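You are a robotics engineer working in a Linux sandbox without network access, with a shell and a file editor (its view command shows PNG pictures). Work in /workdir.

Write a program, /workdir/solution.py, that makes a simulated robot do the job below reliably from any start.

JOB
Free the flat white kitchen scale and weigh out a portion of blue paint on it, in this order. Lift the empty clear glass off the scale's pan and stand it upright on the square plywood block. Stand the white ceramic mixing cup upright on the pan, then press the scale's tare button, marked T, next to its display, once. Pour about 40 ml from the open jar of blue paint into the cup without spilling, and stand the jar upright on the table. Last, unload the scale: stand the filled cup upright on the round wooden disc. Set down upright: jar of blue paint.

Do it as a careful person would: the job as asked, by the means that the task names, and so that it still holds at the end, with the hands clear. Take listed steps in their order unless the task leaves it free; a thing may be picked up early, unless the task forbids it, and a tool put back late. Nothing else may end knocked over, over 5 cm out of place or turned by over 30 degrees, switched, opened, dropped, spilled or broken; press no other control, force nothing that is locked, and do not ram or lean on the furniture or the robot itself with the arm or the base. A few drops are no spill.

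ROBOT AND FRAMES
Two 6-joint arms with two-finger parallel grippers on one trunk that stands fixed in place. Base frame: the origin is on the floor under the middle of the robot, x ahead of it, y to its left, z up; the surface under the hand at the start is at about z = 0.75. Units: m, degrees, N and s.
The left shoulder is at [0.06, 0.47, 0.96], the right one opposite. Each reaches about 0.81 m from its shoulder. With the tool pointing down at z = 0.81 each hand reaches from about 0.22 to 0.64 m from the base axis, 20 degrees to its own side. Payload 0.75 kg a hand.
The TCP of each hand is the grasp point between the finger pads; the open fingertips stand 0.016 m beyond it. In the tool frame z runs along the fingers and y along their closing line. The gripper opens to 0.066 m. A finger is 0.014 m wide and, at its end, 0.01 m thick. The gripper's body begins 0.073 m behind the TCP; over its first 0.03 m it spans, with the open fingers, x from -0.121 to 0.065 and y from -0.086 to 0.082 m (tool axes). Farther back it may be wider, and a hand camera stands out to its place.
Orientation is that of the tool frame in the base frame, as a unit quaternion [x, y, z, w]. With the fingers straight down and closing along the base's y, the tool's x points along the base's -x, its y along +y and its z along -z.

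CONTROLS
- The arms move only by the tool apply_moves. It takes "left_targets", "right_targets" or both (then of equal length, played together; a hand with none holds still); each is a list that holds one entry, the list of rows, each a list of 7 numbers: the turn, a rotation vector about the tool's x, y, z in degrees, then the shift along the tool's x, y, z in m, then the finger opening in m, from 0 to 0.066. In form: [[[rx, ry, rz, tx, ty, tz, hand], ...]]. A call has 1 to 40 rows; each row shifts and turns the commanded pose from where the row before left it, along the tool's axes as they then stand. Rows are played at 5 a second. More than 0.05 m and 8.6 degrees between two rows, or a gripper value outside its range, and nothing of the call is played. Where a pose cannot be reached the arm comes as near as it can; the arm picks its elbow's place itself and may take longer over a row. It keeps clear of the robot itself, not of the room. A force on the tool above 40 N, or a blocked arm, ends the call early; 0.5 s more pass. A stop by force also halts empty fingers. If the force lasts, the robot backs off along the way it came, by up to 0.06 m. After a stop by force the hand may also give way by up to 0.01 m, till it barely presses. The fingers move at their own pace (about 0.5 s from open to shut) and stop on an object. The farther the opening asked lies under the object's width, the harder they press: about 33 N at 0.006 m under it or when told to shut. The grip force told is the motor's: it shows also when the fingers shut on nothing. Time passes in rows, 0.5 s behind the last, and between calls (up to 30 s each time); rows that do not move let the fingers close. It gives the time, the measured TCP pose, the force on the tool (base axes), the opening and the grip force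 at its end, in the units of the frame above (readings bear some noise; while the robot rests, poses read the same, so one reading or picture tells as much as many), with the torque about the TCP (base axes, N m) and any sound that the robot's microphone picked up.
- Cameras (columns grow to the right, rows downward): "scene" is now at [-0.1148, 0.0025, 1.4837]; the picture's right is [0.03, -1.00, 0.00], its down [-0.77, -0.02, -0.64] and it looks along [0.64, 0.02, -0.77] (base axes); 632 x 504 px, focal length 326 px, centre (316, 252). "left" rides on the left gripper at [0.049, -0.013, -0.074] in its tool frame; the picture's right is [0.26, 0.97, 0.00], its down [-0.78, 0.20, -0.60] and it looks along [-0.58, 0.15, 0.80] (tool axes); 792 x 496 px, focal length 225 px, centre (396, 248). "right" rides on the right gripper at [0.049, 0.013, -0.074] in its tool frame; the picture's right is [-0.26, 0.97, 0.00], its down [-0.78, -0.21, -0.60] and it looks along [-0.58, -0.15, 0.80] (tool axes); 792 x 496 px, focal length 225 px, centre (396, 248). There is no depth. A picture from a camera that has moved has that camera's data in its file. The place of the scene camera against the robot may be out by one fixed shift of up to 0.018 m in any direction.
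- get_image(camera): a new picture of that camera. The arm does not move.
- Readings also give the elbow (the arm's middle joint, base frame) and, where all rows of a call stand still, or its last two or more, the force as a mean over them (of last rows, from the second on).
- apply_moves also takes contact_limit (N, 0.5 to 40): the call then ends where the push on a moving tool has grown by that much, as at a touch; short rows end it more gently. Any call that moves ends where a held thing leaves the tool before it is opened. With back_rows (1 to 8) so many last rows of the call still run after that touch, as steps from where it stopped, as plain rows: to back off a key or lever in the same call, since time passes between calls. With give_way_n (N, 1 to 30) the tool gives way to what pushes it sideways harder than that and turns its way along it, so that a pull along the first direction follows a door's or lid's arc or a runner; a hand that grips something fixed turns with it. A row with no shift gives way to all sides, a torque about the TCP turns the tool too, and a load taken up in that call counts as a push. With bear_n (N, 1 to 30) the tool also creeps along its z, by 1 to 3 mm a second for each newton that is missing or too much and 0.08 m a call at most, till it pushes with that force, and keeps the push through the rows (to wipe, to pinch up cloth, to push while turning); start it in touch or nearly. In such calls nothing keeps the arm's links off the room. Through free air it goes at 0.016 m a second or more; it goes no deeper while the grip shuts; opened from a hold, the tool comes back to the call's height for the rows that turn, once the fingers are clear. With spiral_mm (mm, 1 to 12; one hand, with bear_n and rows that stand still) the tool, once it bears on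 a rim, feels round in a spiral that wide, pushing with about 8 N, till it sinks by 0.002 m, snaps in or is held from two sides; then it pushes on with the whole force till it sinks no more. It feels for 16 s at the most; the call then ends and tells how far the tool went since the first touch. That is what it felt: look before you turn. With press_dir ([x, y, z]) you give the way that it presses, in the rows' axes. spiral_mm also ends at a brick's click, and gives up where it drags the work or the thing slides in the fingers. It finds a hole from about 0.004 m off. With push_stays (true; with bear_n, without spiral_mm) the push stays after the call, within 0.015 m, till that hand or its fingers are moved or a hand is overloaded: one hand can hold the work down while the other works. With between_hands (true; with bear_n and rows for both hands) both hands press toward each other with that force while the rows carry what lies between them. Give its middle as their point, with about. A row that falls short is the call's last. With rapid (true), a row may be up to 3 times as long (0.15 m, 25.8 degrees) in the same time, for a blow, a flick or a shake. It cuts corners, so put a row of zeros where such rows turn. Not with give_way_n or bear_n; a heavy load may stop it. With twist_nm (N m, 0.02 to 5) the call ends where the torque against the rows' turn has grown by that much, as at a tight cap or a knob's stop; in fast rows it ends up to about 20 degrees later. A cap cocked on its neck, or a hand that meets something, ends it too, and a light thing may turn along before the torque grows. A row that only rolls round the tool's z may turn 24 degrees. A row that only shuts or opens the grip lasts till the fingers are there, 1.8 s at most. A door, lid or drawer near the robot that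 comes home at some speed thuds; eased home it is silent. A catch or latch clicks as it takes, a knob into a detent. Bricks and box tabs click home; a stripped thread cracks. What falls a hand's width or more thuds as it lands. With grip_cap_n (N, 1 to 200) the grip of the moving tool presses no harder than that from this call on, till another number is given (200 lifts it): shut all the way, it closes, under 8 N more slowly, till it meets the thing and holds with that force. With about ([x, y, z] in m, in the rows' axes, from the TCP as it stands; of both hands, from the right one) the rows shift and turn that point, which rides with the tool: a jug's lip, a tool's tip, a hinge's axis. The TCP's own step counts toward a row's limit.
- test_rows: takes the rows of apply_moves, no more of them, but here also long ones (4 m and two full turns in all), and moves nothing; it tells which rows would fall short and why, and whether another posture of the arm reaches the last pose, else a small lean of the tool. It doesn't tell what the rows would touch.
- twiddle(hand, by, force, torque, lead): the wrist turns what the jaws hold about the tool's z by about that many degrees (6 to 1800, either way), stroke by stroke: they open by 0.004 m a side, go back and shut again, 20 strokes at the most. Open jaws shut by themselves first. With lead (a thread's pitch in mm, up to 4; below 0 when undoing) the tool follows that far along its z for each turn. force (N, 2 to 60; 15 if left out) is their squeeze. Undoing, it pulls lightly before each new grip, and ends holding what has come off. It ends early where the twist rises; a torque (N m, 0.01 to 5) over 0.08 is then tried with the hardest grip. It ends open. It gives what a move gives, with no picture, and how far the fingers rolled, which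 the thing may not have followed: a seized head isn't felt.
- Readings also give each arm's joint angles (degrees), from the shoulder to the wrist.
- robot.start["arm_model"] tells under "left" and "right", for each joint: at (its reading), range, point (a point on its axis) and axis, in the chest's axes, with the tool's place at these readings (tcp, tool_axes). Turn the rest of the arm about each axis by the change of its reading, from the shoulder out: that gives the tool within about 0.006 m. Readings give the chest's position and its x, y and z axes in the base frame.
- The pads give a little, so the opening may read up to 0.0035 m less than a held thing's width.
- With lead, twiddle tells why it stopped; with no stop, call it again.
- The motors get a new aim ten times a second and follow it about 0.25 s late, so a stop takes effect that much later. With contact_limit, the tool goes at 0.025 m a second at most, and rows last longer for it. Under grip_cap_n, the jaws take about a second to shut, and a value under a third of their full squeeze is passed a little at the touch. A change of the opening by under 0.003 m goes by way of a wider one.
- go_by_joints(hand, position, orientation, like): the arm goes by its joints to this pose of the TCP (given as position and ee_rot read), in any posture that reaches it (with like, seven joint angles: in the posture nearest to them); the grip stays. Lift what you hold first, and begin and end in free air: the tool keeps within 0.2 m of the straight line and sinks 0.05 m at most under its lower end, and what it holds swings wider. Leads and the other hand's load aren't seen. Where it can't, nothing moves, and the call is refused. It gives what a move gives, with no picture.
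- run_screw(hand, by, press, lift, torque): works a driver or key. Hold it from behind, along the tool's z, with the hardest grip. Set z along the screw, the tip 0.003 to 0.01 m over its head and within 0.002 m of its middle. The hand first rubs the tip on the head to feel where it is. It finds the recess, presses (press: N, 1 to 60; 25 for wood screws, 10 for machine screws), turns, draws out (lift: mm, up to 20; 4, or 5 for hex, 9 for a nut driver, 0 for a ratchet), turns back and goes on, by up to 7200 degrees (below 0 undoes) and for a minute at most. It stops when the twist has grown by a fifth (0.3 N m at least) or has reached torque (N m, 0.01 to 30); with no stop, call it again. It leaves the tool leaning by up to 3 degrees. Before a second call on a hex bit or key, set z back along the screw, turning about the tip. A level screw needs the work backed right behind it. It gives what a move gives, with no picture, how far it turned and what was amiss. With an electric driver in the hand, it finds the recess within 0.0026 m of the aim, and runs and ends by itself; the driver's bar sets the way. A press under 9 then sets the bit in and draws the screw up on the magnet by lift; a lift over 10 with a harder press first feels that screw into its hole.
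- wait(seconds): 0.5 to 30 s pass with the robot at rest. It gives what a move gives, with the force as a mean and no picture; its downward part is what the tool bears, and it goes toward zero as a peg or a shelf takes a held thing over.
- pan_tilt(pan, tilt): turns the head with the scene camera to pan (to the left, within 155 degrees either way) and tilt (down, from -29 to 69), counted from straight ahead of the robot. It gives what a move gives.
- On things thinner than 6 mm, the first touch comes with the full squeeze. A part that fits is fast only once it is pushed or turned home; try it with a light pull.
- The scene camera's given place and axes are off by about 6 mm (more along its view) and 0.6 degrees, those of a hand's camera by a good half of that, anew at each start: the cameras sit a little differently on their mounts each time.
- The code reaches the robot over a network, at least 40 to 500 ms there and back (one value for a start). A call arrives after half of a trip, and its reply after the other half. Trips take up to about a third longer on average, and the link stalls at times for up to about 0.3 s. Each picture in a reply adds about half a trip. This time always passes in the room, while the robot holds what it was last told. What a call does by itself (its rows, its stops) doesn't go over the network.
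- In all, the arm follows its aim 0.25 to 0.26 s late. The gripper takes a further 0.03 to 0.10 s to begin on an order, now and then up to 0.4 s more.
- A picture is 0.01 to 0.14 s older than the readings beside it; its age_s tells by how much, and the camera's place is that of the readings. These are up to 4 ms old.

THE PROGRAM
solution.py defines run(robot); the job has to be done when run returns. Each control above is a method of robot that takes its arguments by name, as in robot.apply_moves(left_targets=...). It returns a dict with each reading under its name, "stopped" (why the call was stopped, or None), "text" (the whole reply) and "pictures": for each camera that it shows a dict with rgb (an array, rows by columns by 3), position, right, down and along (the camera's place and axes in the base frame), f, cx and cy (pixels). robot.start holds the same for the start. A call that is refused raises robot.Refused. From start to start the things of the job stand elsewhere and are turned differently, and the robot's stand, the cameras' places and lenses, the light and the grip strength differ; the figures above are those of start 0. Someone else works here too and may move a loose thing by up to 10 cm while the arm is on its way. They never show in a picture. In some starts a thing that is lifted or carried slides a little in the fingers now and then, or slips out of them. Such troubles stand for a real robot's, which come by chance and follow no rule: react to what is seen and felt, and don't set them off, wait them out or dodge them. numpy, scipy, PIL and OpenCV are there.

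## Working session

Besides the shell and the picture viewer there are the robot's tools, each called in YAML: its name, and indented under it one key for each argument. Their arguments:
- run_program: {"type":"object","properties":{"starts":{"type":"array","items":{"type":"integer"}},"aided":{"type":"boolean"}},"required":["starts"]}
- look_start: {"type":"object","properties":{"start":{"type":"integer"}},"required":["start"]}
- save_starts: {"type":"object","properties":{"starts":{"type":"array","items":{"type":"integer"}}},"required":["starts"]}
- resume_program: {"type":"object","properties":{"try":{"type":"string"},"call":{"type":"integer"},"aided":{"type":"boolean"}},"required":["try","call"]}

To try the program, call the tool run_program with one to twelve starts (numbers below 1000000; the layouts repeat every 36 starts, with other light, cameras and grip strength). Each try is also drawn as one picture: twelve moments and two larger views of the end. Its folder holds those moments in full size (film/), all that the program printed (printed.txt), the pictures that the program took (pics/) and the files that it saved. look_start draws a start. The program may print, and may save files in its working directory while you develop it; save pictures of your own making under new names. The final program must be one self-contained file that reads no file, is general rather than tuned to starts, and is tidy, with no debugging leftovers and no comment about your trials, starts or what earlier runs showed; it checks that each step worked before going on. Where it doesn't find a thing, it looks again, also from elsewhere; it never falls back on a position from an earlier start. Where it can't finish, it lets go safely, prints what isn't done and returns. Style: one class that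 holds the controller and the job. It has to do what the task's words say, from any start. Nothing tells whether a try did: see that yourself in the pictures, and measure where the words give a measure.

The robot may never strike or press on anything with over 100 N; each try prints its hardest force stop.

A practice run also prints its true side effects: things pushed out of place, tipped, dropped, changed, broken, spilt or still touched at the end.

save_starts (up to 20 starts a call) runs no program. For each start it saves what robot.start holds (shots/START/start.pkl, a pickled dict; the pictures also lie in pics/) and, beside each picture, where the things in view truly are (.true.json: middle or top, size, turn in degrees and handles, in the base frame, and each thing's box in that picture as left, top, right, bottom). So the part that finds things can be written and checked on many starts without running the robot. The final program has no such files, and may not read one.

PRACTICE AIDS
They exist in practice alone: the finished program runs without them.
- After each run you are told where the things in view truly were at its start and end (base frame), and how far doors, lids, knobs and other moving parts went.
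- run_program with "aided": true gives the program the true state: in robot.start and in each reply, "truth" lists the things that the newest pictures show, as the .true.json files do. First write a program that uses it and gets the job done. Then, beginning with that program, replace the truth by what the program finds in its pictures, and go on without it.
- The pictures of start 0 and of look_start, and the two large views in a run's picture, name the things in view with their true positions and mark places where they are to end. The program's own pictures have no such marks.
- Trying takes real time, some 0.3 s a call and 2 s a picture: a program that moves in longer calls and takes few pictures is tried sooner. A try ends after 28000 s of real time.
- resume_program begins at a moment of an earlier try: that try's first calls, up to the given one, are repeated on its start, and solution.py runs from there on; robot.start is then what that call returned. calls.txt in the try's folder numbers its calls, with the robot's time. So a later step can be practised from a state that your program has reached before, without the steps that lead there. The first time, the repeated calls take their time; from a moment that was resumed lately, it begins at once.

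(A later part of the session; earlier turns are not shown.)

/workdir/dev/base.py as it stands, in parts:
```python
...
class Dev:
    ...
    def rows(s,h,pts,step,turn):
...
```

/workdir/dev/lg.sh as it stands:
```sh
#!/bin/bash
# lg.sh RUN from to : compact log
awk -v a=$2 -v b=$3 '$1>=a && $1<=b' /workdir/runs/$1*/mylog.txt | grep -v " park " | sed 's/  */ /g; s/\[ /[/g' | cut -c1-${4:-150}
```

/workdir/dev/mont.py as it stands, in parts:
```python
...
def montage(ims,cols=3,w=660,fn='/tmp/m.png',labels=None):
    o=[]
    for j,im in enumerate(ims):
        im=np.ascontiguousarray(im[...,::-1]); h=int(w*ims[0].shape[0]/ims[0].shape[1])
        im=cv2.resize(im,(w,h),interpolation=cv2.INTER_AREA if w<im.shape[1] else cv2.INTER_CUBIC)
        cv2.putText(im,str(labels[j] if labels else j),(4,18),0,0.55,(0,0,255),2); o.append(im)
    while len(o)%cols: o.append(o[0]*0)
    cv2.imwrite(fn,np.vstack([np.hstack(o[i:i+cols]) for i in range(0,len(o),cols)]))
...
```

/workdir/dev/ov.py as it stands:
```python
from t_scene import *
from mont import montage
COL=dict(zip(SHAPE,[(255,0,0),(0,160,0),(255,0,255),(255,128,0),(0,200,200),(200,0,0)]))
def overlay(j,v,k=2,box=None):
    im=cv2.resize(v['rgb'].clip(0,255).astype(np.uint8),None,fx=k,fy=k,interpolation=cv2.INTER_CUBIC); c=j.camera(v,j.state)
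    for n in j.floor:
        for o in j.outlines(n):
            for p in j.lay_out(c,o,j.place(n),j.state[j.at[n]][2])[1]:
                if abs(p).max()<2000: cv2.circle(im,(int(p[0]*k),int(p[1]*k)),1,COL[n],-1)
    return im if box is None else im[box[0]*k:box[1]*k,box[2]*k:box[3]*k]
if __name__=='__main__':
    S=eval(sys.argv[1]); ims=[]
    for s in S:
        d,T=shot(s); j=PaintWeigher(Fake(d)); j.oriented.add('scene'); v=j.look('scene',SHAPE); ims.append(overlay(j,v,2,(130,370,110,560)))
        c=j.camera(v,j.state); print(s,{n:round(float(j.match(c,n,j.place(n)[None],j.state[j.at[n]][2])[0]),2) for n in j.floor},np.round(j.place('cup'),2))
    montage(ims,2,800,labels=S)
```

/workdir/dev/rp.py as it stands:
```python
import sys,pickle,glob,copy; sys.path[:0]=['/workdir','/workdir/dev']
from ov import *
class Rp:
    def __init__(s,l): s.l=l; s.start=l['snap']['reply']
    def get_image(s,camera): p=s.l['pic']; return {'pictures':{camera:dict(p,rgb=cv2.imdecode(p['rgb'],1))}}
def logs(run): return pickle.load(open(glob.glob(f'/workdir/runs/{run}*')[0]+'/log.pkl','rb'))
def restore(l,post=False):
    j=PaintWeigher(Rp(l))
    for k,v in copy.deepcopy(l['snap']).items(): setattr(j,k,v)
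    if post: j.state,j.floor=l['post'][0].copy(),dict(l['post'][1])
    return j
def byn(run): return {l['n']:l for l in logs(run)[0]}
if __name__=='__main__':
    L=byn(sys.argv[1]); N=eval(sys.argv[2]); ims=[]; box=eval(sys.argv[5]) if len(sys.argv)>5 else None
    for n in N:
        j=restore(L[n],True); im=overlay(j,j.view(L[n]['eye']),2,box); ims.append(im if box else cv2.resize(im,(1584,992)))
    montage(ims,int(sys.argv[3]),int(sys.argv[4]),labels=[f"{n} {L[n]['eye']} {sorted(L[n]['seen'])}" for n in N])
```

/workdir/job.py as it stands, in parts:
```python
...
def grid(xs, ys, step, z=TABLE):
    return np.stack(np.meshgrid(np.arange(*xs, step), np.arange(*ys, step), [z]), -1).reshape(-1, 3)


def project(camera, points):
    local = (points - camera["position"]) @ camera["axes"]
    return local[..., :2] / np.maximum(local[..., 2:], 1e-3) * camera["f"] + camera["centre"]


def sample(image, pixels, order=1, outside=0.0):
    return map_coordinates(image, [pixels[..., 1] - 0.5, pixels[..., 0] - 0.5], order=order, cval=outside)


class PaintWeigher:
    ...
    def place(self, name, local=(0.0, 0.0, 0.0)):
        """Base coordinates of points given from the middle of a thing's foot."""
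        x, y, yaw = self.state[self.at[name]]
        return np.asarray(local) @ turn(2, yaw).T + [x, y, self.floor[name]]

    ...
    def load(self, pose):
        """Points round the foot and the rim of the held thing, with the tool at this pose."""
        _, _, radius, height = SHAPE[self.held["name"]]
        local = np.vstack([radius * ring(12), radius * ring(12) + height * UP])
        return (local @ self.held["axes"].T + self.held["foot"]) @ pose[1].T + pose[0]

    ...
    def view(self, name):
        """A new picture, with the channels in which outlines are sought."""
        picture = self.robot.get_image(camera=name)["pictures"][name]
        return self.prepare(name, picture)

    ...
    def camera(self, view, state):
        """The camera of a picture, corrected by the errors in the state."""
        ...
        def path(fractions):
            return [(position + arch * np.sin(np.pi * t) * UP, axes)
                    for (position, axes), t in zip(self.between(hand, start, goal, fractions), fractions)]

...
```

run_program:
  starts: [1,2,3,5,6,7,9,10,17,26]
  aided: true

```text
start 1: the program ran to its end; ended at 293 s after 165 calls; force stops 0; side effects: none; picture: runs/015_start1/film.png
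truly, at the start (base frame, m): spare rinse glass middle [0.45, 0.218, 0.797], turned -90.0 degrees; plywood block middle [0.332, -0.144, 0.759], turned -93.0 degrees; mixing cup middle [0.406, 0.434, 0.776], turned 32.0 degrees; kitchen scale pan top [0.45, 0.218, 0.768], turned 0.0 degrees; kitchen scale tare button middle [0.505, 0.114, 0.769], slid to -0.0 (shut 0.0, open 0.002); jar of blue paint middle [0.484, 0.038, 0.781], turned 160.0 degrees; white table top [0.669, -0.362, 0.75], turned -90.0 degrees; wooden disc middle [0.629, 0.388, 0.754], turned 101.0 degrees; kitchen scale middle [0.45, 0.2, 0.759], turned 0.0 degrees
truly, at the end (base frame, m): spare rinse glass middle [0.336, -0.144, 0.797], turned -160.0 degrees; plywood block middle [0.332, -0.145, 0.759], turned -93.0 degrees; mixing cup middle [0.636, 0.39, 0.785], turned 40.0 degrees; kitchen scale pan top [0.45, 0.218, 0.768], turned 0.0 degrees; jar of blue paint middle [0.486, 0.021, 0.781], turned 171.0 degrees; white table top [0.669, -0.362, 0.75], turned -90.0 degrees; wooden disc middle [0.63, 0.387, 0.754], turned 101.0 degrees
truly, parts that move: kitchen scale tare button slides from 0 (shut) to 2 (open) mm: -0 at the start, -0 to 2 on the way, -0 at the end; black turntable turns from 0 (shut) to 360 (open) degrees: -0 at the start, -0 to -0 on the way, -0 at the end
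Done, with 55 g of paint in the cup.
sim 293s real 912s calls 165 pics 42

start 2: the program ran to its end; ended at 298 s after 164 calls; force stops 0; side effects: none; picture: runs/015_start2/film.png
truly, at the start (base frame, m): spare rinse glass middle [0.45, 0.218, 0.797], turned -90.0 degrees; plywood block middle [0.378, -0.09, 0.759], turned 169.0 degrees; mixing cup middle [0.423, 0.381, 0.776], turned -57.0 degrees; kitchen scale pan top [0.45, 0.218, 0.768], turned 0.0 degrees; kitchen scale tare button middle [0.505, 0.114, 0.769], slid to -0.0 (shut 0.0, open 0.002); jar of blue paint middle [0.53, -0.018, 0.781], turned -167.0 degrees; white table top [0.669, -0.362, 0.75], turned -90.0 degrees; wooden disc middle [0.673, 0.308, 0.754], turned 75.0 degrees; kitchen scale middle [0.45, 0.2, 0.759], turned 0.0 degrees; black turntable middle [0.736, -0.082, 0.813], turned to -0.0 degrees (shut 0.0, open 360.0)
truly, at the end (base frame, m): spare rinse glass middle [0.379, -0.092, 0.797], turned -83.0 degrees; plywood block middle [0.378, -0.09, 0.759], turned 169.0 degrees; mixing cup middle [0.679, 0.311, 0.785], turned -39.0 degrees; kitchen scale pan top [0.45, 0.218, 0.768], turned 0.0 degrees; jar of blue paint middle [0.53, -0.018, 0.781], turned -163.0 degrees; white table top [0.669, -0.362, 0.75], turned -90.0 degrees; wooden disc middle [0.675, 0.308, 0.754], turned 75.0 degrees
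truly, parts that move: kitchen scale tare button slides from 0 (shut) to 2 (open) mm: -0 at the start, -0 to 2 on the way, -0 at the end; black turntable turns from 0 (shut) to 360 (open) degrees: -0 at the start, -0 to -0 on the way, -0 at the end
Done, with 54 g of paint in the cup.
sim 298s real 938s calls 164 pics 42

start 3: the program ran to its end; ended at 347 s after 178 calls; force stops 0; side effects: none; picture: runs/015_start3/film.png
truly, at the start (base frame, m): spare rinse glass middle [0.45, 0.118, 0.797], turned -90.0 degrees; plywood block middle [0.441, -0.284, 0.759], turned -39.0 degrees; mixing cup middle [0.345, 0.337, 0.776], turned -70.0 degrees; kitchen scale pan top [0.45, 0.118, 0.768], turned 0.0 degrees; kitchen scale tare button middle [0.505, 0.014, 0.769], slid to -0.0 (shut 0.0, open 0.002); jar of blue paint middle [0.362, -0.105, 0.781], turned -92.0 degrees; white table top [0.669, -0.462, 0.75], turned -90.0 degrees; wooden disc middle [0.605, 0.235, 0.754], turned -88.0 degrees; kitchen scale middle [0.45, 0.1, 0.759], turned 0.0 degrees
truly, at the end (base frame, m): spare rinse glass middle [0.442, -0.286, 0.797], turned -169.0 degrees; plywood block middle [0.443, -0.283, 0.759], turned -40.0 degrees; mixing cup middle [0.615, 0.236, 0.785], turned -47.0 degrees; kitchen scale pan top [0.45, 0.118, 0.768], turned 0.0 degrees; jar of blue paint middle [0.364, -0.104, 0.781], turned -79.0 degrees; white table top [0.669, -0.462, 0.75], turned -90.0 degrees; wooden disc middle [0.607, 0.234, 0.754], turned -88.0 degrees
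truly, parts that move: kitchen scale tare button slides from 0 (shut) to 2 (open) mm: -0 at the start, -0 to 2 on the way, -0 at the end; black turntable turns from 0 (shut) to 360 (open) degrees: -0 at the start, -0 to -0 on the way, -0 at the end
Done, with 56 g of paint in the cup.
sim 346s real 1012s calls 178 pics 46

start 5: the program ran to its end; ended at 283 s after 133 calls; force stops 0; side effects: blue jar is still touched; picture: runs/015_start5/film.png
truly, at the start (base frame, m): spare rinse glass middle [0.4, 0.168, 0.797], turned -90.0 degrees; plywood block middle [0.28, -0.164, 0.759], turned -87.0 degrees; mixing cup middle [0.298, 0.346, 0.776], turned -154.0 degrees; kitchen scale pan top [0.4, 0.168, 0.768], turned 0.0 degrees; kitchen scale tare button middle [0.455, 0.064, 0.769], slid to -0.0 (shut 0.0, open 0.002); jar of blue paint middle [0.465, -0.102, 0.781], turned 17.0 degrees; white table top [0.619, -0.412, 0.75], turned -90.0 degrees; wooden disc middle [0.649, 0.353, 0.754], turned -30.0 degrees; kitchen scale middle [0.4, 0.15, 0.759], turned 0.0 degrees; black turntable middle [0.686, -0.132, 0.813], turned to -0.0 degrees (shut 0.0, open 360.0)
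truly, at the end (base frame, m): spare rinse glass middle [0.281, -0.164, 0.797], turned -96.0 degrees; plywood block middle [0.28, -0.164, 0.759], turned -87.0 degrees; mixing cup middle [0.402, 0.169, 0.794], turned -170.0 degrees; kitchen scale pan top [0.4, 0.168, 0.768], turned 0.0 degrees; kitchen scale tare button middle [0.455, 0.064, 0.769], slid to -0.0 (shut 0.0, open 0.002); jar of blue paint middle [0.423, 0.032, 0.898], turned 41.0 degrees; white table top [0.619, -0.412, 0.75], turned -90.0 degrees; wooden disc middle [0.649, 0.353, 0.754], turned -30.0 degrees; kitchen scale middle [0.4, 0.15, 0.759], turned 0.0 degrees; black turntable middle [0.686, -0.132, 0.813], turned to -0.0 degrees (shut 0.0, open 360.0); rinse glass middle [0.635, -0.324, 0.779], turned -105.0 degrees
truly, parts that move: kitchen scale tare button slides from 0 (shut) to 2 (open) mm: -0 at the start, -0 to 2 on the way, -0 at the end; black turntable turns from 0 (shut) to 360 (open) degrees: -0 at the start, -0 to -0 on the way, -0 at the end
Trouble (pour the paint): the scale's display can't be read
Trouble (pour the paint): the left hand was stopped (out of reach)
Trouble (pour the paint): the left hand was stopped (out of reach)
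Trouble (pour the paint): the left hand was stopped (out of reach)
Trouble (let go): the left hand was stopped (out of reach)
Trouble (let go): the left hand was stopped (out of reach)
Trouble (let go): the left hand was stopped (out of reach)
Trouble (let go): the left hand was stopped (out of reach)
Not done: pour the paint; stand the jar on the table; stand the cup on the disc; check the result
sim 283s real 954s calls 133 pics 35

start 6: the program ran to its end; ended at 379 s after 191 calls; force stops 0; side effects: none; picture: runs/015_start6/film.png
truly, at the start (base frame, m): spare rinse glass middle [0.45, 0.168, 0.797], turned -90.0 degrees; plywood block middle [0.48, -0.224, 0.759], turned 40.0 degrees; mixing cup middle [0.412, 0.401, 0.776], turned -5.0 degrees; kitchen scale pan top [0.45, 0.168, 0.768], turned 0.0 degrees; jar of blue paint middle [0.485, -0.036, 0.781], turned -81.0 degrees; white table top [0.669, -0.412, 0.75], turned -90.0 degrees; wooden disc middle [0.589, 0.361, 0.754], turned 15.0 degrees; kitchen scale middle [0.45, 0.15, 0.759], turned 0.0 degrees; black turntable middle [0.736, -0.132, 0.813], turned to -0.0 degrees (shut 0.0, open 360.0)
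truly, at the end (base frame, m): spare rinse glass middle [0.483, -0.224, 0.797], turned -146.0 degrees; plywood block middle [0.481, -0.224, 0.759], turned 40.0 degrees; mixing cup middle [0.593, 0.361, 0.785], turned -4.0 degrees; kitchen scale pan top [0.45, 0.168, 0.768], turned 0.0 degrees; jar of blue paint middle [0.487, -0.034, 0.781], turned -78.0 degrees; white table top [0.669, -0.412, 0.75], turned -90.0 degrees; wooden disc middle [0.59, 0.361, 0.754], turned 15.0 degrees
truly, parts that move: black turntable turns from 0 (shut) to 360 (open) degrees: -0 at the start, -0 to -0 on the way, -0 at the end; kitchen scale tare button slides from 0 (shut) to 2 (open) mm: -0 at the start, -0 to 2 on the way, -0 at the end
Done, with 53 g of paint in the cup.
sim 379s real 1089s calls 191 pics 44

start 7: the program ran to its end; ended at 375 s after 170 calls; force stops 0; side effects: none; picture: runs/015_start7/film.png
truly, at the start (base frame, m): spare rinse glass middle [0.4, 0.218, 0.797], turned -90.0 degrees; plywood block middle [0.289, -0.133, 0.759], turned -130.0 degrees; mixing cup middle [0.338, 0.405, 0.776], turned -67.0 degrees; kitchen scale pan top [0.4, 0.218, 0.768], turned 0.0 degrees; kitchen scale tare button middle [0.455, 0.114, 0.769], slid to -0.0 (shut 0.0, open 0.002); jar of blue paint middle [0.435, -0.079, 0.781], turned -36.0 degrees; white table top [0.619, -0.362, 0.75], turned -90.0 degrees; wooden disc middle [0.597, 0.36, 0.754], turned 68.0 degrees; kitchen scale middle [0.4, 0.2, 0.759], turned 0.0 degrees
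truly, at the end (base frame, m): spare rinse glass middle [0.293, -0.136, 0.797], turned -100.0 degrees; plywood block middle [0.289, -0.134, 0.759], turned -130.0 degrees; mixing cup middle [0.603, 0.361, 0.785], turned -60.0 degrees; kitchen scale pan top [0.4, 0.218, 0.768], turned 0.0 degrees; jar of blue paint middle [0.439, -0.076, 0.781], turned -35.0 degrees; white table top [0.619, -0.362, 0.75], turned -90.0 degrees; wooden disc middle [0.598, 0.359, 0.754], turned 69.0 degrees; kitchen scale middle [0.4, 0.2, 0.759], turned 0.0 degrees
truly, parts that move: kitchen scale tare button slides from 0 (shut) to 2 (open) mm: -0 at the start, -0 to 2 on the way, -0 at the end; black turntable turns from 0 (shut) to 360 (open) degrees: -0 at the start, -0 to -0 on the way, -0 at the end
Done, with 53 g of paint in the cup.
sim 374s real 1067s calls 170 pics 41

start 9: the program ran to its end; ended at 374 s after 178 calls; force stops 0; side effects: none; picture: runs/015_start9/film.png
truly, at the start (base frame, m): spare rinse glass middle [0.45, 0.218, 0.797], turned -90.0 degrees; plywood block middle [0.284, -0.197, 0.759], turned -157.0 degrees; mixing cup middle [0.312, 0.44, 0.776], turned -104.0 degrees; kitchen scale pan top [0.45, 0.218, 0.768], turned 0.0 degrees; kitchen scale tare button middle [0.505, 0.114, 0.769], slid to -0.0 (shut 0.0, open 0.002); jar of blue paint middle [0.303, 0.014, 0.781], turned 126.0 degrees; white table top [0.669, -0.362, 0.75], turned -90.0 degrees; wooden disc middle [0.628, 0.345, 0.754], turned -95.0 degrees; kitchen scale middle [0.45, 0.2, 0.759], turned 0.0 degrees
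truly, at the end (base frame, m): spare rinse glass middle [0.286, -0.196, 0.797], turned 172.0 degrees; plywood block middle [0.284, -0.197, 0.759], turned -157.0 degrees; mixing cup middle [0.64, 0.34, 0.785], turned -129.0 degrees; kitchen scale pan top [0.45, 0.218, 0.768], turned 0.0 degrees; jar of blue paint middle [0.302, 0.016, 0.781], turned 127.0 degrees; white table top [0.669, -0.362, 0.75], turned -90.0 degrees; wooden disc middle [0.628, 0.346, 0.754], turned -95.0 degrees
truly, parts that move: kitchen scale tare button slides from 0 (shut) to 2 (open) mm: -0 at the start, -0 to 2 on the way, -0 at the end; black turntable turns from 0 (shut) to 360 (open) degrees: -0 at the start, -0 to -0 on the way, -0 at the end
Done, with 54 g of paint in the cup.
sim 373s real 1116s calls 178 pics 45

start 10: the program ran to its end; ended at 309 s after 169 calls; force stops 0; side effects: none; picture: runs/015_start10/film.png
truly, at the start (base frame, m): spare rinse glass middle [0.4, 0.168, 0.797], turned -90.0 degrees; plywood block middle [0.426, -0.194, 0.759], turned 132.0 degrees; mixing cup middle [0.228, 0.341, 0.776], turned 166.0 degrees; kitchen scale pan top [0.4, 0.168, 0.768], turned 0.0 degrees; kitchen scale tare button middle [0.455, 0.064, 0.769], slid to -0.0 (shut 0.0, open 0.002); jar of blue paint middle [0.323, -0.041, 0.781], turned 44.0 degrees; white table top [0.619, -0.412, 0.75], turned -90.0 degrees; wooden disc middle [0.556, 0.439, 0.754], turned -121.0 degrees; kitchen scale middle [0.4, 0.15, 0.759], turned 0.0 degrees
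truly, at the end (base frame, m): spare rinse glass middle [0.426, -0.192, 0.797], turned -68.0 degrees; plywood block middle [0.428, -0.193, 0.759], turned 132.0 degrees; mixing cup middle [0.557, 0.442, 0.785], turned 150.0 degrees; kitchen scale pan top [0.4, 0.168, 0.768], turned 0.0 degrees; jar of blue paint middle [0.324, -0.043, 0.781], turned 45.0 degrees; white table top [0.619, -0.412, 0.75], turned -90.0 degrees; wooden disc middle [0.557, 0.439, 0.754], turned -121.0 degrees
truly, parts that move: kitchen scale tare button slides from 0 (shut) to 2 (open) mm: -0 at the start, -0 to 2 on the way, -0 at the end; black turntable turns from 0 (shut) to 360 (open) degrees: -0 at the start, -0 to -0 on the way, -0 at the end
Done, with 54 g of paint in the cup.
sim 309s real 934s calls 169 pics 40

start 17: the program ran to its end; ended at 399 s after 195 calls; force stops 0; side effects: none; picture: runs/015_start17/film.png
truly, at the start (base frame, m): spare rinse glass middle [0.4, 0.118, 0.797], turned -90.0 degrees; plywood block middle [0.293, -0.115, 0.759], turned 19.0 degrees; mixing cup middle [0.335, 0.283, 0.776], turned -179.0 degrees; kitchen scale pan top [0.4, 0.118, 0.768], turned 0.0 degrees; kitchen scale tare button middle [0.455, 0.014, 0.769], slid to -0.0 (shut 0.0, open 0.002); jar of blue paint middle [0.453, -0.156, 0.781], turned -143.0 degrees; white table top [0.619, -0.462, 0.75], turned -90.0 degrees; wooden disc middle [0.586, 0.383, 0.754], turned 86.0 degrees; kitchen scale middle [0.4, 0.1, 0.759], turned 0.0 degrees
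truly, at the end (base frame, m): spare rinse glass middle [0.296, -0.119, 0.797], turned -125.0 degrees; plywood block middle [0.293, -0.116, 0.759], turned 19.0 degrees; mixing cup middle [0.588, 0.387, 0.785], turned -154.0 degrees; kitchen scale pan top [0.4, 0.118, 0.768], turned 0.0 degrees; jar of blue paint middle [0.456, -0.098, 0.781], turned -161.0 degrees; white table top [0.619, -0.462, 0.75], turned -90.0 degrees; wooden disc middle [0.588, 0.383, 0.754], turned 86.0 degrees; rinse glass middle [0.635, -0.374, 0.779], turned -105.0 degrees
truly, parts that move: kitchen scale tare button slides from 0 (shut) to 2 (open) mm: -0 at the start, -0 to 2 on the way, -0 at the end; black turntable turns from 0 (shut) to 360 (open) degrees: -0 at the start, -0 to -0 on the way, -0 at the end
Done, with 54 g of paint in the cup.
sim 399s real 1101s calls 195 pics 44

start 26: the program ran to its end; ended at 322 s after 168 calls; force stops 0; side effects: none; picture: runs/015_start26/film.png
truly, at the start (base frame, m): spare rinse glass middle [0.45, 0.218, 0.797], turned -90.0 degrees; plywood block middle [0.383, -0.063, 0.759], turned 17.0 degrees; mixing cup middle [0.272, 0.425, 0.776], turned 149.0 degrees; kitchen scale pan top [0.45, 0.218, 0.768], turned 0.0 degrees; jar of blue paint middle [0.498, -0.073, 0.781], turned 97.0 degrees; white table top [0.669, -0.362, 0.75], turned -90.0 degrees; wooden disc middle [0.62, 0.451, 0.754], turned 128.0 degrees; kitchen scale middle [0.45, 0.2, 0.759], turned 0.0 degrees
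truly, at the end (base frame, m): spare rinse glass middle [0.385, -0.063, 0.797], turned -116.0 degrees; plywood block middle [0.384, -0.064, 0.759], turned 17.0 degrees; mixing cup middle [0.625, 0.448, 0.785], turned 127.0 degrees; kitchen scale pan top [0.45, 0.218, 0.768], turned 0.0 degrees; jar of blue paint middle [0.518, -0.042, 0.781], turned 101.0 degrees; white table top [0.669, -0.362, 0.75], turned -90.0 degrees; wooden disc middle [0.622, 0.451, 0.754], turned 128.0 degrees
truly, parts that move: black turntable turns from 0 (shut) to 360 (open) degrees: -0 at the start, -0 to -0 on the way, -0 at the end; kitchen scale tare button slides from 0 (shut) to 2 (open) mm: -0 at the start, -0 to 2 on the way, -0 at the end
Done, with 53 g of paint in the cup.
sim 322s real 977s calls 168 pics 40
```

```bash
cd /workdir; grep -c . runs/015_*/mylog.txt | tr '\n' ' '; echo; grep -n "RAISE" runs/015_start5/mylog.txt | head -3; bash dev/lg.sh 015_start5 84 112 190
```

```text
runs/015_start1/mylog.txt:233 runs/015_start10/mylog.txt:234 runs/015_start17/mylog.txt:269 runs/015_start2/mylog.txt:233 runs/015_start26/mylog.txt:236 runs/015_start3/mylog.txt:251 runs/015_start5/mylog.txt:224 runs/015_start6/mylog.txt:267 runs/015_start7/mylog.txt:239 runs/015_start9/mylog.txt:254 
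174:125   271   RAISE the scale's display can't be read
180:127   276     RAISE the left hand was stopped (out of reach)
181:127   276    RAISE the left hand was stopped (out of reach)
 84 192 look left jar[-0.5 0.4]e[3.2 -6. ] q [0.7 0. -0.5 -2.4 -0.3 1.7]
 85 196 mv l 8 [447.6 -91.1 830.7] lag [-0.7 3.2 -1.9] F [-11.7 16.6 5. ] w 65.6 
 86 196 look left jar[-0.2 0.4]e[3. -5.6] q [0.7 0. -0.5 -2.4 -0.3 1.7]
 87 198 mv l 2 [451. -94.7 825. ] lag [-0.5 1.3 0.2] F [-13.9 20.3 2.8] w 65.6 
 88 199 mv l 3 [456.3 -101.9 803.4] lag [-0.8 0.8 0.8] F [-15.5 20.9 3.4] w 65.6 
 89 201 mv l 3 [460.5 -107.2 783.7] lag [-1.9 2.3 -1. ] F [-14.4 18.4 5.8] w 65.6 
 90 202 mv l 2 [461. -107.7 784.1] lag [-1.4 1.8 -0.6] F [-9.7 13. 5.6] w 52.2 
 91 205 mv l 7 [460.4 -106.9 822.6] lag [-4.4 5.2 -33.6] F [3. -6.5 -10.5] w 52.2 jar off [-2.6 5.6 0.9] tilt 1 
 92 208 mv l 10 [430. -61.6 900. ] lag [-1.1 0.4 -24.5] F [12.9 -20. -4.5] w 52.2 jar off [-1.9 5.4 0.4] tilt 0 
 93 212 mv l 20 [350.7 166.2 970.1] lag [1.7 -0.8 -6.5] F [8.4 -12.3 -4.4] w 51.6 jar off [-3.2 5.7 -2. ] tilt 1 
 94 212 look left scale[-0.5 0.1]e[2.7 -3.7] cup[-1.8 0.3]e[2.9 -2.9] q [0.7 -0.1 -0.3 -2.5 -0.3 1.8]
 95 216 mv l 8 [380.6 160.2 893.3] lag [-1.1 0.3 4.2] F [-3.6 3. 3.5] w 51.6 jar off [-4. 4.2 -0.7] tilt 1 
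 96 222 mv r 23 [415.9 -47. 912.5] lag [0.6 -0.7 5. ] F [-17.7 -21.3 -3.5] w 65.9 
 97 222 look right scale[0. 0.9]e[2.7 -2.7] block[0.7 0.5]e[1.7 -4.4] cup[0.7 0.1]e[3.6 -2.8] q [0.5 -0.3 -0.2 -1.2 0.3 1.9]
 97 222 DISPLAY 0
 98 222 look right scale[-0.1 0.1]e[2.6 -2.6] block[0. 0.1]e[1.7 -4.3] cup[0. -0.1]e[3.6 -2.9] q [0.5 -0.3 -0.2 -1.1 0.3 1.9]
 98 222 DISPLAY 0
 99 228 mv l 8 [374.3 166.8 881.1] lag [-2.3 0.9 2.1] F [-9.1 11.7 -1.5] w 51.6 jar off [-5. 4.1 -0.9] tilt 19 
100 230 mv l 8 [372.7 168.1 877.6] lag [-2. 0.5 2. ] F [-11.8 10.8 -3.2] w 51.6 jar off [-4.3 3.6 0.6] tilt 39 
101 230 look right scale[-0.2 0. ]e[2.4 -2.6] block[-0.4 -0.1]e[1.2 -4.3] cup[-0.4 -0.2]e[3.3 -3.2] q [0.4 -0.3 -0.2 -1.1 0.3 1.8]
101 230 DISPLAY 0
102 233 mv l 3 [371.9 169.7 874.9] lag [-2.2 1.3 2.5] F [-12.3 10.3 -1.8] w 51.6 jar off [-4.1 3.4 0.8] tilt 42 
103 233 look right scale[-0.2 -0. ]e[2.2 -2.6] block[-0.2 0.1]e[1. -4.3] cup[-0.1 -0.3]e[3.2 -3.5] q [0.4 -0.3 -0.3 -1. 0.4 1.8]
103 233 DISPLAY 0
104 236 mv l 2 [372.9 169.3 871.4] lag [-1.4 1.4 2. ] F [-11.9 10.5 -2.6] w 51.6 jar off [-5. 3.2 0.8] tilt 45 
105 236 look right scale[0.1 -0. ]e[2.3 -2.6] block[-0. -0.1]e[1. -4.4] cup[-0.2 -0.1]e[3. -3.6] q [0.4 -0.3 -0.3 -1. 0.4 1.8]
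105 236 DISPLAY 0
106 240 mv l 3 [371.2 169.9 869.4] lag [-2.2 1.9 1.7] F [-12.3 10.3 -1.2] w 51.6 jar off [-4.1 2.9 1.3] tilt 48 
107 240 look right scale[-0.1 -0.1]e[2.2 -2.8] block[-0.1 -0. ]e[0.9 -4.4] cup[-0. -0.2]e[3. -3.8] q [0.4 -0.3 -0.3 -0.9 0.4 1.8]
107 240 DISPLAY 0
108 243 mv l 2 [372.7 168.8 867.1] lag [-1.6 1.2 1. ] F [-12.9 11.3 -1.7] w 51.6 jar off [-4.4 3.2 1.2] tilt 51 
109 243 look right scale[-0.1 0.1]e[2.1 -2.7] block[-0. -0.]e[0.8 -4.4] cup[-0.1 -0.1]e[2.9 -3.9] q [0.4 -0.2 -0.3 -0.9 0.4 1.7]
109 243 DISPLAY 2
110 246 mv l 3 [372.7 169. 867.1] lag [-0.8 0.7 2.3] F [-12.8 11.2 -1.4] w 51.6 jar off [-4.2 3.2 1.7] tilt 54 
111 246 look right scale[0. -0.]e[2.1 -2.7] block[0. -0.1]e[0.9 -4.5] cup[-0.1 -0. ]e[2.8 -3.9] q [0.3 -0.2 -0.3 -0.9 0.4 1.7]
111 246 DISPLAY 7
112 248 mv l 2 [372.5 169.3 865.6] lag [-0.9 0.9 2.6] F [-13.2 9.7 -0.7] w 51.6 jar off [-3.9 3.1 1.7] tilt 57 
```

```bash
cd /workdir; bash dev/lg.sh 015_start5 113 131 170 | grep -v " look "; cd dev;  OMP_NUM_THREADS=1 python rp.py 015_start5 "[97,117,119,120,121,122]" 3 520 "(0,260,150,650)"
```

```text
113 248 DISPLAY 15
114 252 mv l 3 [372.4 169.1 863.2] lag [-1.2 0.6 1.7] F [-14.2 11.2 -0.9] w 51.6 jar off [-3.7 3.5 1.6] tilt 60 
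115 252 DISPLAY 24
116 255 mv l 2 [373. 169.5 862.9] lag [-1.2 0.6 2.2] F [-14.5 11.3 -2. ] w 51.6 jar off [-4.3 3.2 1.4] tilt 63 
117 255 DISPLAY None
118 255 DISPLAY 35
119 259 mv l 2 [373.5 169.2 862.4] lag [-1.2 0.3 2.6] F [-14.6 10.9 -0.2] w 51.6 jar off [-3.7 2.5 1.6] tilt 66 
120 259 DISPLAY None
121 259 DISPLAY None
122 259 DISPLAY None
123 267 mv l 7 [373.3 167.7 890. ] lag [0.7 1.8 -9.5] F [12.7 -12.4 -2.2] w 51.6 jar off [-4. 3.9 0.4] tilt 43 
124 269 mv l 7 [374.4 165. 896.5] lag [0.8 1.9 -8.1] F [9.6 -13. -2.7] w 51.6 jar off [-3.9 3.7 -0.8] tilt 21 
125 271 mv l 7 [381.5 162.9 891.7] lag [2.5 -0.8 6.8] F [3.1 -1.7 3.9] w 51.6 jar off [-3.4 4.6 -1.6] tilt 1 
125 271 RAISE the scale's display can't be read
125 271 recover
126 273 mv l 4 [369.1 163.2 921.6] lag [-0.4 3.6 -10.9] F [1.1 2.5 -9.7] w 51.6 jar off [-3.6 3.8 -2.2] tilt 1 
126 273 find scale block disc glass cup
127 276 mv l 20 [421. 26.5 906.8] lag [-12.9 90.7 10.8] F [-9.8 14.7 2.4] w 51.3 jar off [-2.9 5.4 -1.9] tilt 1 
127 276 RAISE the left hand was stopped (out of reach)
127 276 RAISE the left hand was stopped (out of reach)
127 276 RAISE the left hand was stopped (out of reach)
127 276 recover
127 276 find scale block disc glass cup
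128 277 mv l 8 [421.6 25.9 906.5] lag [-12.3 90.1 10.7] F [-11.2 16.2 2.4] w 51.3 jar off [-2.5 5. -1.7] tilt 1 
128 277 RAISE the left hand was stopped (out of reach)
128 277 RAISE the left hand was stopped (out of reach)
128 277 RAISE the left hand was stopped (out of reach)
128 277 recover
128 277 find scale block disc glass cup
129 278 mv l 8 [421.7 25.7 906.3] lag [-12.2 89.9 10.5] F [-8.5 12.8 3.3] w 51.3 jar off [-2.6 5.2 -1.5] tilt 1 
129 278 RAISE the left hand was stopped (out of reach)
129 278 RAISE the left hand was stopped (out of reach)
129 278 RAISE the left hand was stopped (out of reach)
129 278 recover
129 278 find scale block disc glass cup
130 280 mv l 8 [421.9 25.6 906.2] lag [-12. 89.8 10.4] F [-7.6 12.7 2.9] w 51.3 jar off [-2.9 5.3 -1.4] tilt 1 
130 280 RAISE the left hand was stopped (out of reach)
130 280 RAISE the left hand was stopped (out of reach)
130 280 RAISE the left hand was stopped (out of reach)
130 280 recover
130 280 find scale block disc glass cup
131 281 mv l 8 [422. 25.4 906.1] lag [-11.9 89.6 10.3] F [-7. 11.7 2.5] w 51.3 jar off [-3. 5.5 -1.3] tilt 1 
131 281 RAISE the left hand was stopped (out of reach)
131 281 RAISE the left hand was stopped (out of reach)
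131 281 RAISE the left hand was stopped (out of reach)
131 281 recover
131 281 find scale block disc glass cupTraceback (most recent call last):
  File "/workdir/dev/rp.py", line 16, in <module>
    j=restore(L[n],True); im=overlay(j,j.view(L[n]['eye']),2,box); ims.append(im if box else cv2.resize(im,(1584,992)))
              ~^^^
KeyError: 119
```

View /tmp/m.png

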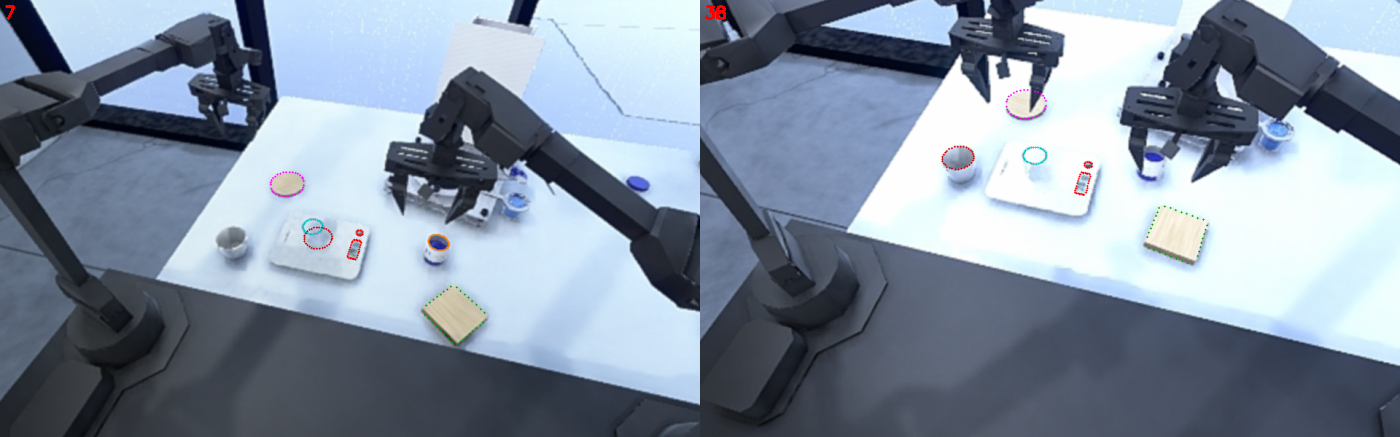

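```bash
cd /workdir/dev; cat > disp.py <<'EOF'
# disp.py RUN [n..] : rectified display, ink and best scores
import sys; sys.path[:0]=['/workdir/dev']
from rp import *
def parts(j,view):
    face = grid((-0.029, 0.0292), (-0.00725, 0.012), 0.0005, 0.0).reshape(39, 117, 3)[::-1]
    px=project(j.camera(view, j.state), j.place("scale", DISPLAY + face))
    shade = sample(view["rgb"][..., 1], px)
    ink = grey_closing(shade, (13, 13)) - shade
    ink /= gaussian_filter(maximum_filter(ink, (39, 17)) + 10, 4)
    glyphs = {sign: np.array([list(row) for row in rows.split()], np.float32) for sign, rows in GLYPHS.items()}
    scores = []
    for grams in range(200):
        text = np.hstack([glyphs[sign] for sign in f"{grams} g"])
        text = cv2.resize(np.pad(text, ((0, 0), ((37 - text.shape[1]) // 2,) * 2)), None, fx=3, fy=3)
        scores.append(cv2.matchTemplate(ink, text, cv2.TM_CCOEFF_NORMED).max())
    return shade,ink,np.array(scores),px
if __name__=='__main__':
    L=byn(sys.argv[1]); ims=[]; lab=[]
    for n in eval(sys.argv[2]):
        j=restore(L[n],True); v=j.view(L[n]['eye']); sh,ink,sc,px=parts(j,v); o=np.argsort(-sc)[:2]
        x,y=px.mean(axis=(0,1)).astype(int); raw=cv2.imdecode(L[n]['pic']['rgb'],1)[max(y-45,0):y+45,max(x-75,0):x+75]
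        a=np.vstack([sh,np.clip(ink*255,0,255)]).astype(np.uint8); a=cv2.resize(np.dstack([a]*3),(351,234),interpolation=cv2.INTER_CUBIC)
        ims.append(np.vstack([cv2.resize(raw,(351,210),interpolation=cv2.INTER_CUBIC),a])); lab.append(f'{n} '+' '.join(f'{g}:{sc[g]:.2f}' for g in o))
    montage(ims,int(sys.argv[3]),300,labels=lab)
EOF
OMP_NUM_THREADS=1 python disp.py 015_start5 "[97,111,115,117,118,120,121,122]" 4
```

```text
(no output)
```

View /tmp/m.png

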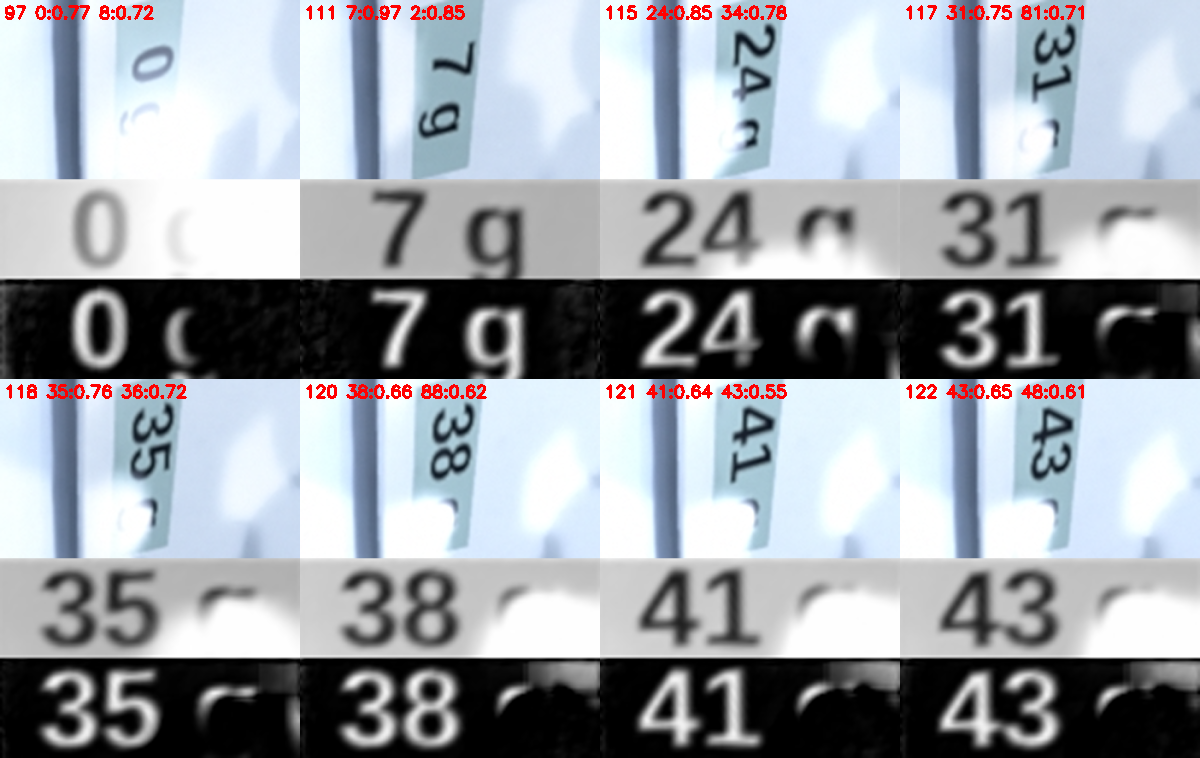

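```bash
cd /workdir; for s in 1 2 3 6 7 9 10 17 26; do echo -n "$s: "; grep DISPLAY runs/015_start$s/mylog.txt | awk '{printf "%s ",$NF}'; echo; done; for s in 1 2 3 5 6 7 9 10 17 26; do echo -n "$s: "; grep "TRUE" runs/015_start$s/mylog.txt | grep -v button | sed 's/  */ /g; s/\[ /[/' | awk '{ $2=""; $3=""; $5=""; printf "%s;",$0}' | sed 's/  */ /g' | cut -c1-420; echo; done; python -c "
import json
for t in json.load(open('shots/5/pics/000_scene.true.json'))['things']:
    if 'jar' in t['name'] or 'cup' in t['name']: print(t)"; cat dev/level.py
```

```text
1: 0 0 0 0 0 0 0 0 4 10 18 26 33 40 45 50 55 
2: 0 0 0 0 0 0 0 0 3 8 16 24 32 39 45 49 54 
3: 0 0 0 0 0 0 0 3 8 15 23 31 38 44 48 51 56 
6: 0 0 0 0 0 0 0 3 8 14 23 31 38 45 49 53 
7: 0 0 0 0 0 0 0 4 11 17 24 32 40 46 51 53 
9: 0 None 0 0 0 0 0 0 3 7 13 21 29 37 43 48 51 54 
10: 0 0 0 0 0 0 0 3 8 15 23 30 37 44 49 54 
17: 0 0 0 0 0 0 0 2 8 14 23 31 37 44 49 54 
26: 0 0 0 0 0 0 0 3 8 15 24 31 39 45 49 53 
1: 42 cup [3. -3. 1.] tilt 2;56 cup [0. 0. -1.] tilt 0;146 cup [3. -1. 1.] tilt 1;160 cup [0. 0. -1.] tilt 0;

2: 32 glass [-1. 1. -1.] tilt 0;43 cup [2. -2. 1.] tilt 1;57 cup [1. 1. -1.] tilt 0;146 cup [2. -1. 0.] tilt 1;159 cup [1. 1. -1.] tilt 0;

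3: 55 cup [3. -1. 0.] tilt 0;68 cup [0. 1. -1.] tilt 0;159 cup [5. -4. 1.] tilt 2;173 cup [2. 1. -1.] tilt 0;

5: 32 glass [0. 1. -1.] tilt 0;38 cup [-54. 36. 0.] tilt 0;62 cup [0. 0. -1.] tilt 0;

6: 43 glass [2. -1. 0.] tilt 0;57 glass [-1. -1. -1.] tilt 0;69 cup [3. 0. 0.] tilt 1;83 cup [1. 1. -1.] tilt 0;161 jar [0. 0. -1.] tilt 0;174 cup [4. 1. 1.] tilt 1;186 cup [0. -1. -1.] tilt 0;

7: 19 glass [4. 1. 0.] tilt 0;43 cup [3. -1. 0.] tilt 0;59 cup [0. 0. -1.] tilt 0;87 jar [3. 1. 0.] tilt 0;149 cup [3. 0. 0.] tilt 0;165 cup [1. 1. -1.] tilt 0;

9: 19 glass [1. -2. 0.] tilt 0;34 glass [-1. 0. -1.] tilt 0;47 cup [2. 1. 0.] tilt 0;62 cup [0. 1. -1.] tilt 0;158 cup [3. 1. 1.] tilt 2;173 cup [1. -2. -16.] tilt 0;

10: 61 cup [0. -1. -1.] tilt 0;164 cup [0. 1. -1.] tilt 0;

17: 19 glass [-1. -2. 0.] tilt 0;57 cup [1. 1. -1.] tilt 0;164 jar [1. -1. -1.] tilt 0;177 cup [0. -2. 1.] tilt 1;190 cup [0. 1. -1.] tilt 0;

26: 19 glass [2. 0. 0.] tilt 1;44 cup [2. 0. 0.] tilt 0;56 cup [-1. -1. -2.] tilt 0;148 cup [3. 1. 1.] tilt 1;163 cup [0. -2. -1.] tilt 0;

{'name': 'mixing cup', 'centre': [0.298, 0.346, 0.776], 'size': [0.074, 0.072, 0.053], 'yaw': -154.0, 'tilt': 0, 'foot_top_z': [0.75, 0.803], 'box': [222, 284, 249, 312]}
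{'name': 'jar of blue paint', 'centre': [0.465, -0.102, 0.781], 'size': [0.055, 0.055, 0.062], 'yaw': 17.0, 'tilt': 0, 'foot_top_z': [0.75, 0.812], 'box': [387, 268, 409, 294]}
from rp import *
from scipy.optimize import least_squares
def edge(l,name):
    j=restore(l,True); v=j.view(l['eye']); c=j.camera(v,j.state); rgb=v['rgb']; foot=j.place(name)
    b=np.log(rgb[...,2]+8)-np.log(rgb[...,1]+8); m=(b>0.7).astype(np.uint8)
    mouth=project(c,foot+SHAPE[name][3]*UP+(MOUTH[name]-0.002)*ring(40)); ins=np.zeros_like(m); cv2.fillConvexPoly(ins,mouth.astype(np.int32),1)
    big=cv2.resize(b,None,fx=4,fy=4,interpolation=cv2.INTER_LINEAR); P=np.vstack([k[:,0] for k in cv2.findContours((big>0.62).astype(np.uint8),cv2.RETR_LIST,cv2.CHAIN_APPROX_NONE)[0] if len(k)>200]); P=(P+0.5)/4
    P=P[(sample(ins,P,0)>0)&(sample(v['hidden'],P,0)==0)]
    rays=np.c_[(P-c['centre'])/c['f'],np.ones(len(P))]@c['axes'].T
    return c['position']-foot,rays
def fit(E,r=None):
    def res(x):
        return np.concatenate([np.linalg.norm((o+d*((x[0]-o[2])/d[:,2:]))[:,:2],axis=1)-(r or x[1]) for o,d in E])*1000
    s=least_squares(res,[0.03,0.025],loss='soft_l1',f_scale=0.3,x_scale=0.001); return np.round(s.x*1000,1),round(np.median(abs(s.fun)),2)
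if __name__=='__main__':
  L=byn(sys.argv[1])
  for name,N in eval(sys.argv[2]):
    E=[edge(L[n],name) for n in N]; print(name,N,'free',fit(E),[(r,fit(E,r)[0][0]) for r in (0.0245,0.0255,0.0265)] if name=='jar' else '')
```

```bash
cd /workdir; bash dev/lg.sh 015_start9 158 176 150; echo; bash dev/lg.sh 015_start3 162 173 150 | grep mv
```

```text
158 336 TRUE cup moved [3. 1. 1.] tilt 2
158 336 mv l 2 [436.2 192.8 814.7] lag [0.7 -2.1 6.3] F [0.6 -1.4 10. ] w 3.7 
159 338 mv l 7 [434.9 192.8 854.8] lag [-6.5 4.2 -19.4] F [-1.1 1. -12.2] w 3.4 cup off [-5.9 -7.3 -1. ] tilt 5 
160 340 mv l 9 [452.8 196.6 931.9] lag [-5.4 3.1 -20.2] F [-1.4 1. -11.1] w 3.4 cup off [-5.9 -7.6 -1.4] tilt 5 
160 340 put [639. 357.2 759. ] -23.019462910917788 disc
161 345 mv l 16 [639.8 322.9 920.5] lag [-3.3 -1.3 -2.2] F [-32.8 9.1 -7.5] w 3.2 cup off [-3.3 -10.9 -2.5] tilt 5 
162 345 look left disc[-4.2 -2. ]e[6.8 10.2] q [0.9 -0. -0.4 0. 0. -3.9]
162 345 feel_down left 2.0 0.008
163 348 mv l 9 [611.5 317.3 823.6] lag [-4.7 1. -14.8] F [21.8 -7. -3.5] w 3.0 cup off [-3.4 -11. -2. ] tilt 5 
164 350 mv l 3 [617. 314.8 835. ] lag [-7.4 1.1 -29.4] F [-2.4 0.6 -10.7] w 3.0 cup off [-4.1 -11.6 -1.6] tilt 5 
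165 351 mv l 2 [618.7 314.8 831. ] lag [-6.3 0.6 -24.1] F [28.2 -9.1 -5.4] w 3.0 cup off [-3.7 -11.4 -2. ] tilt 5 
166 353 mv l 3 [618.2 315.1 828.2] lag [-6.1 0.5 -21.9] F [27.4 -9.1 -5.4] w 3.0 cup off [-4.3 -11.6 -2.1] tilt 5 
167 354 mv l 3 [618.1 314.9 826.6] lag [-6.2 0.3 -18.5] F [23.6 -7.1 -3.7] w 3.0 cup off [-3.3 -11.4 -1.6] tilt 6 
168 356 mv l 3 [618.3 314.9 825.1] lag [-6. 0.3 -15. ] F [20.3 -6.9 -2.6] w 3.0 cup off [-3.7 -11.3 -2.1] tilt 6 
169 357 mv l 3 [619.7 314.4 825.6] lag [-4.6 -0.2 -9.5] F [10.8 -4.2 -1.2] w 3.0 cup off [-4.3 -10.8 -1.7] tilt 6 
170 359 mv l 3 [621.2 313.9 825.7] lag [-3.1 -0.7 -4.4] F [11.8 -3.1 -0.1] w 3.0 cup off [-4. -11.3 -1.8] tilt 6 
171 360 mv l 3 [621.7 313.8 823.9] lag [-2.6 -0.8 -1.2] F [9.9 -3.2 1.8] w 3.0 cup off [-3.6 -11.1 -2.1] tilt 7 
172 362 mv l 3 [623.2 314.1 823.6] lag [-1.1 -0.5 3.5] F [6.1 -2.5 5.1] w 3.0 cup off [-3.2 -11.4 -1.9] tilt 7 
172 362 release
173 363 TRUE cup moved [1. -2. -16.] tilt 0
173 363 mv l 2 [623.7 315. 823.2] lag [-0.6 0.4 3.1] F [2.7 -0.4 4.3] w 36.0 
174 366 mv l 7 [616.5 312.2 870.6] lag [-6.9 2.3 -25.4] F [1.3 -0.6 -8.2] w 36.0 
175 368 mv l 5 [626.1 325.9 925.7] lag [-5.4 1.2 -25.7] F [-3.1 0.2 -9.4] w 36.0 
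176 368 look left cup[1.6 -2.9]e[5.5 10. ] q [0.9 -0. -0.4 0. 0. -3.9]
176 368 check
176 368 find glass cup jar block disc

162 323 mv l 13 [608.8 255.5 917. ] lag [-3.1 -0.1 -0.4] F [-23.2 8.1 -4.4] w 3.6 cup off [-0.7 -3.7 -1.7] tilt 3 
164 326 mv l 8 [619.9 263.1 841.3] lag [-0.7 -2.8 3.6] F [1.6 -0.8 4.1] w 3.6 cup off [-1.9 -3.4 -1.6] tilt 3 
165 327 mv l 2 [621.5 265.8 841. ] lag [-4.3 -2.2 -19.5] F [23.6 -6.4 -4.7] w 3.6 cup off [-1.6 -3. -1.3] tilt 3 
166 328 mv l 3 [621. 267.3 825.2] lag [0.2 -1.2 4.4] F [-0.2 -0.4 3.7] w 3.6 cup off [-1. -3.7 -1.4] tilt 3 
167 330 mv l 3 [621.7 267. 820.2] lag [0.9 -1.5 4.4] F [5.4 -1.4 3.5] w 3.6 cup off [-1.8 -3.4 -1.4] tilt 3 
168 331 mv l 3 [621.7 266.9 814.9] lag [0.9 -1.6 4.1] F [1.6 1.1 4.6] w 3.6 cup off [-1.8 -3.3 -1.2] tilt 3 
169 332 mv l 3 [621.6 266.6 811.6] lag [0.8 -1.9 3.8] F [6.2 -1.1 4.2] w 3.6 cup off [-1.7 -3. -1.9] tilt 3 
170 333 mv l 3 [621.6 266.5 809.7] lag [0.8 -2. 4.9] F [0.8 0.3 4.8] w 3.6 cup off [-1.7 -3.9 -1.9] tilt 3 
171 335 mv l 3 [622.4 265.9 809.5] lag [1.6 -2.6 7.7] F [4.1 -0.4 6.8] w 3.6 cup off [-1.6 -3.2 -1.8] tilt 3 
172 336 mv l 3 [623.1 265.7 809. ] lag [2.3 -2.8 10.2] F [4.4 -1. 8.3] w 3.6 cup off [-1.4 -3.9 -1.4] tilt 3 
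173 337 mv l 2 [620.7 266.1 802. ] lag [-0.1 -2.4 3.2] F [-8.8 1.8 3.4] w 35.9 
```

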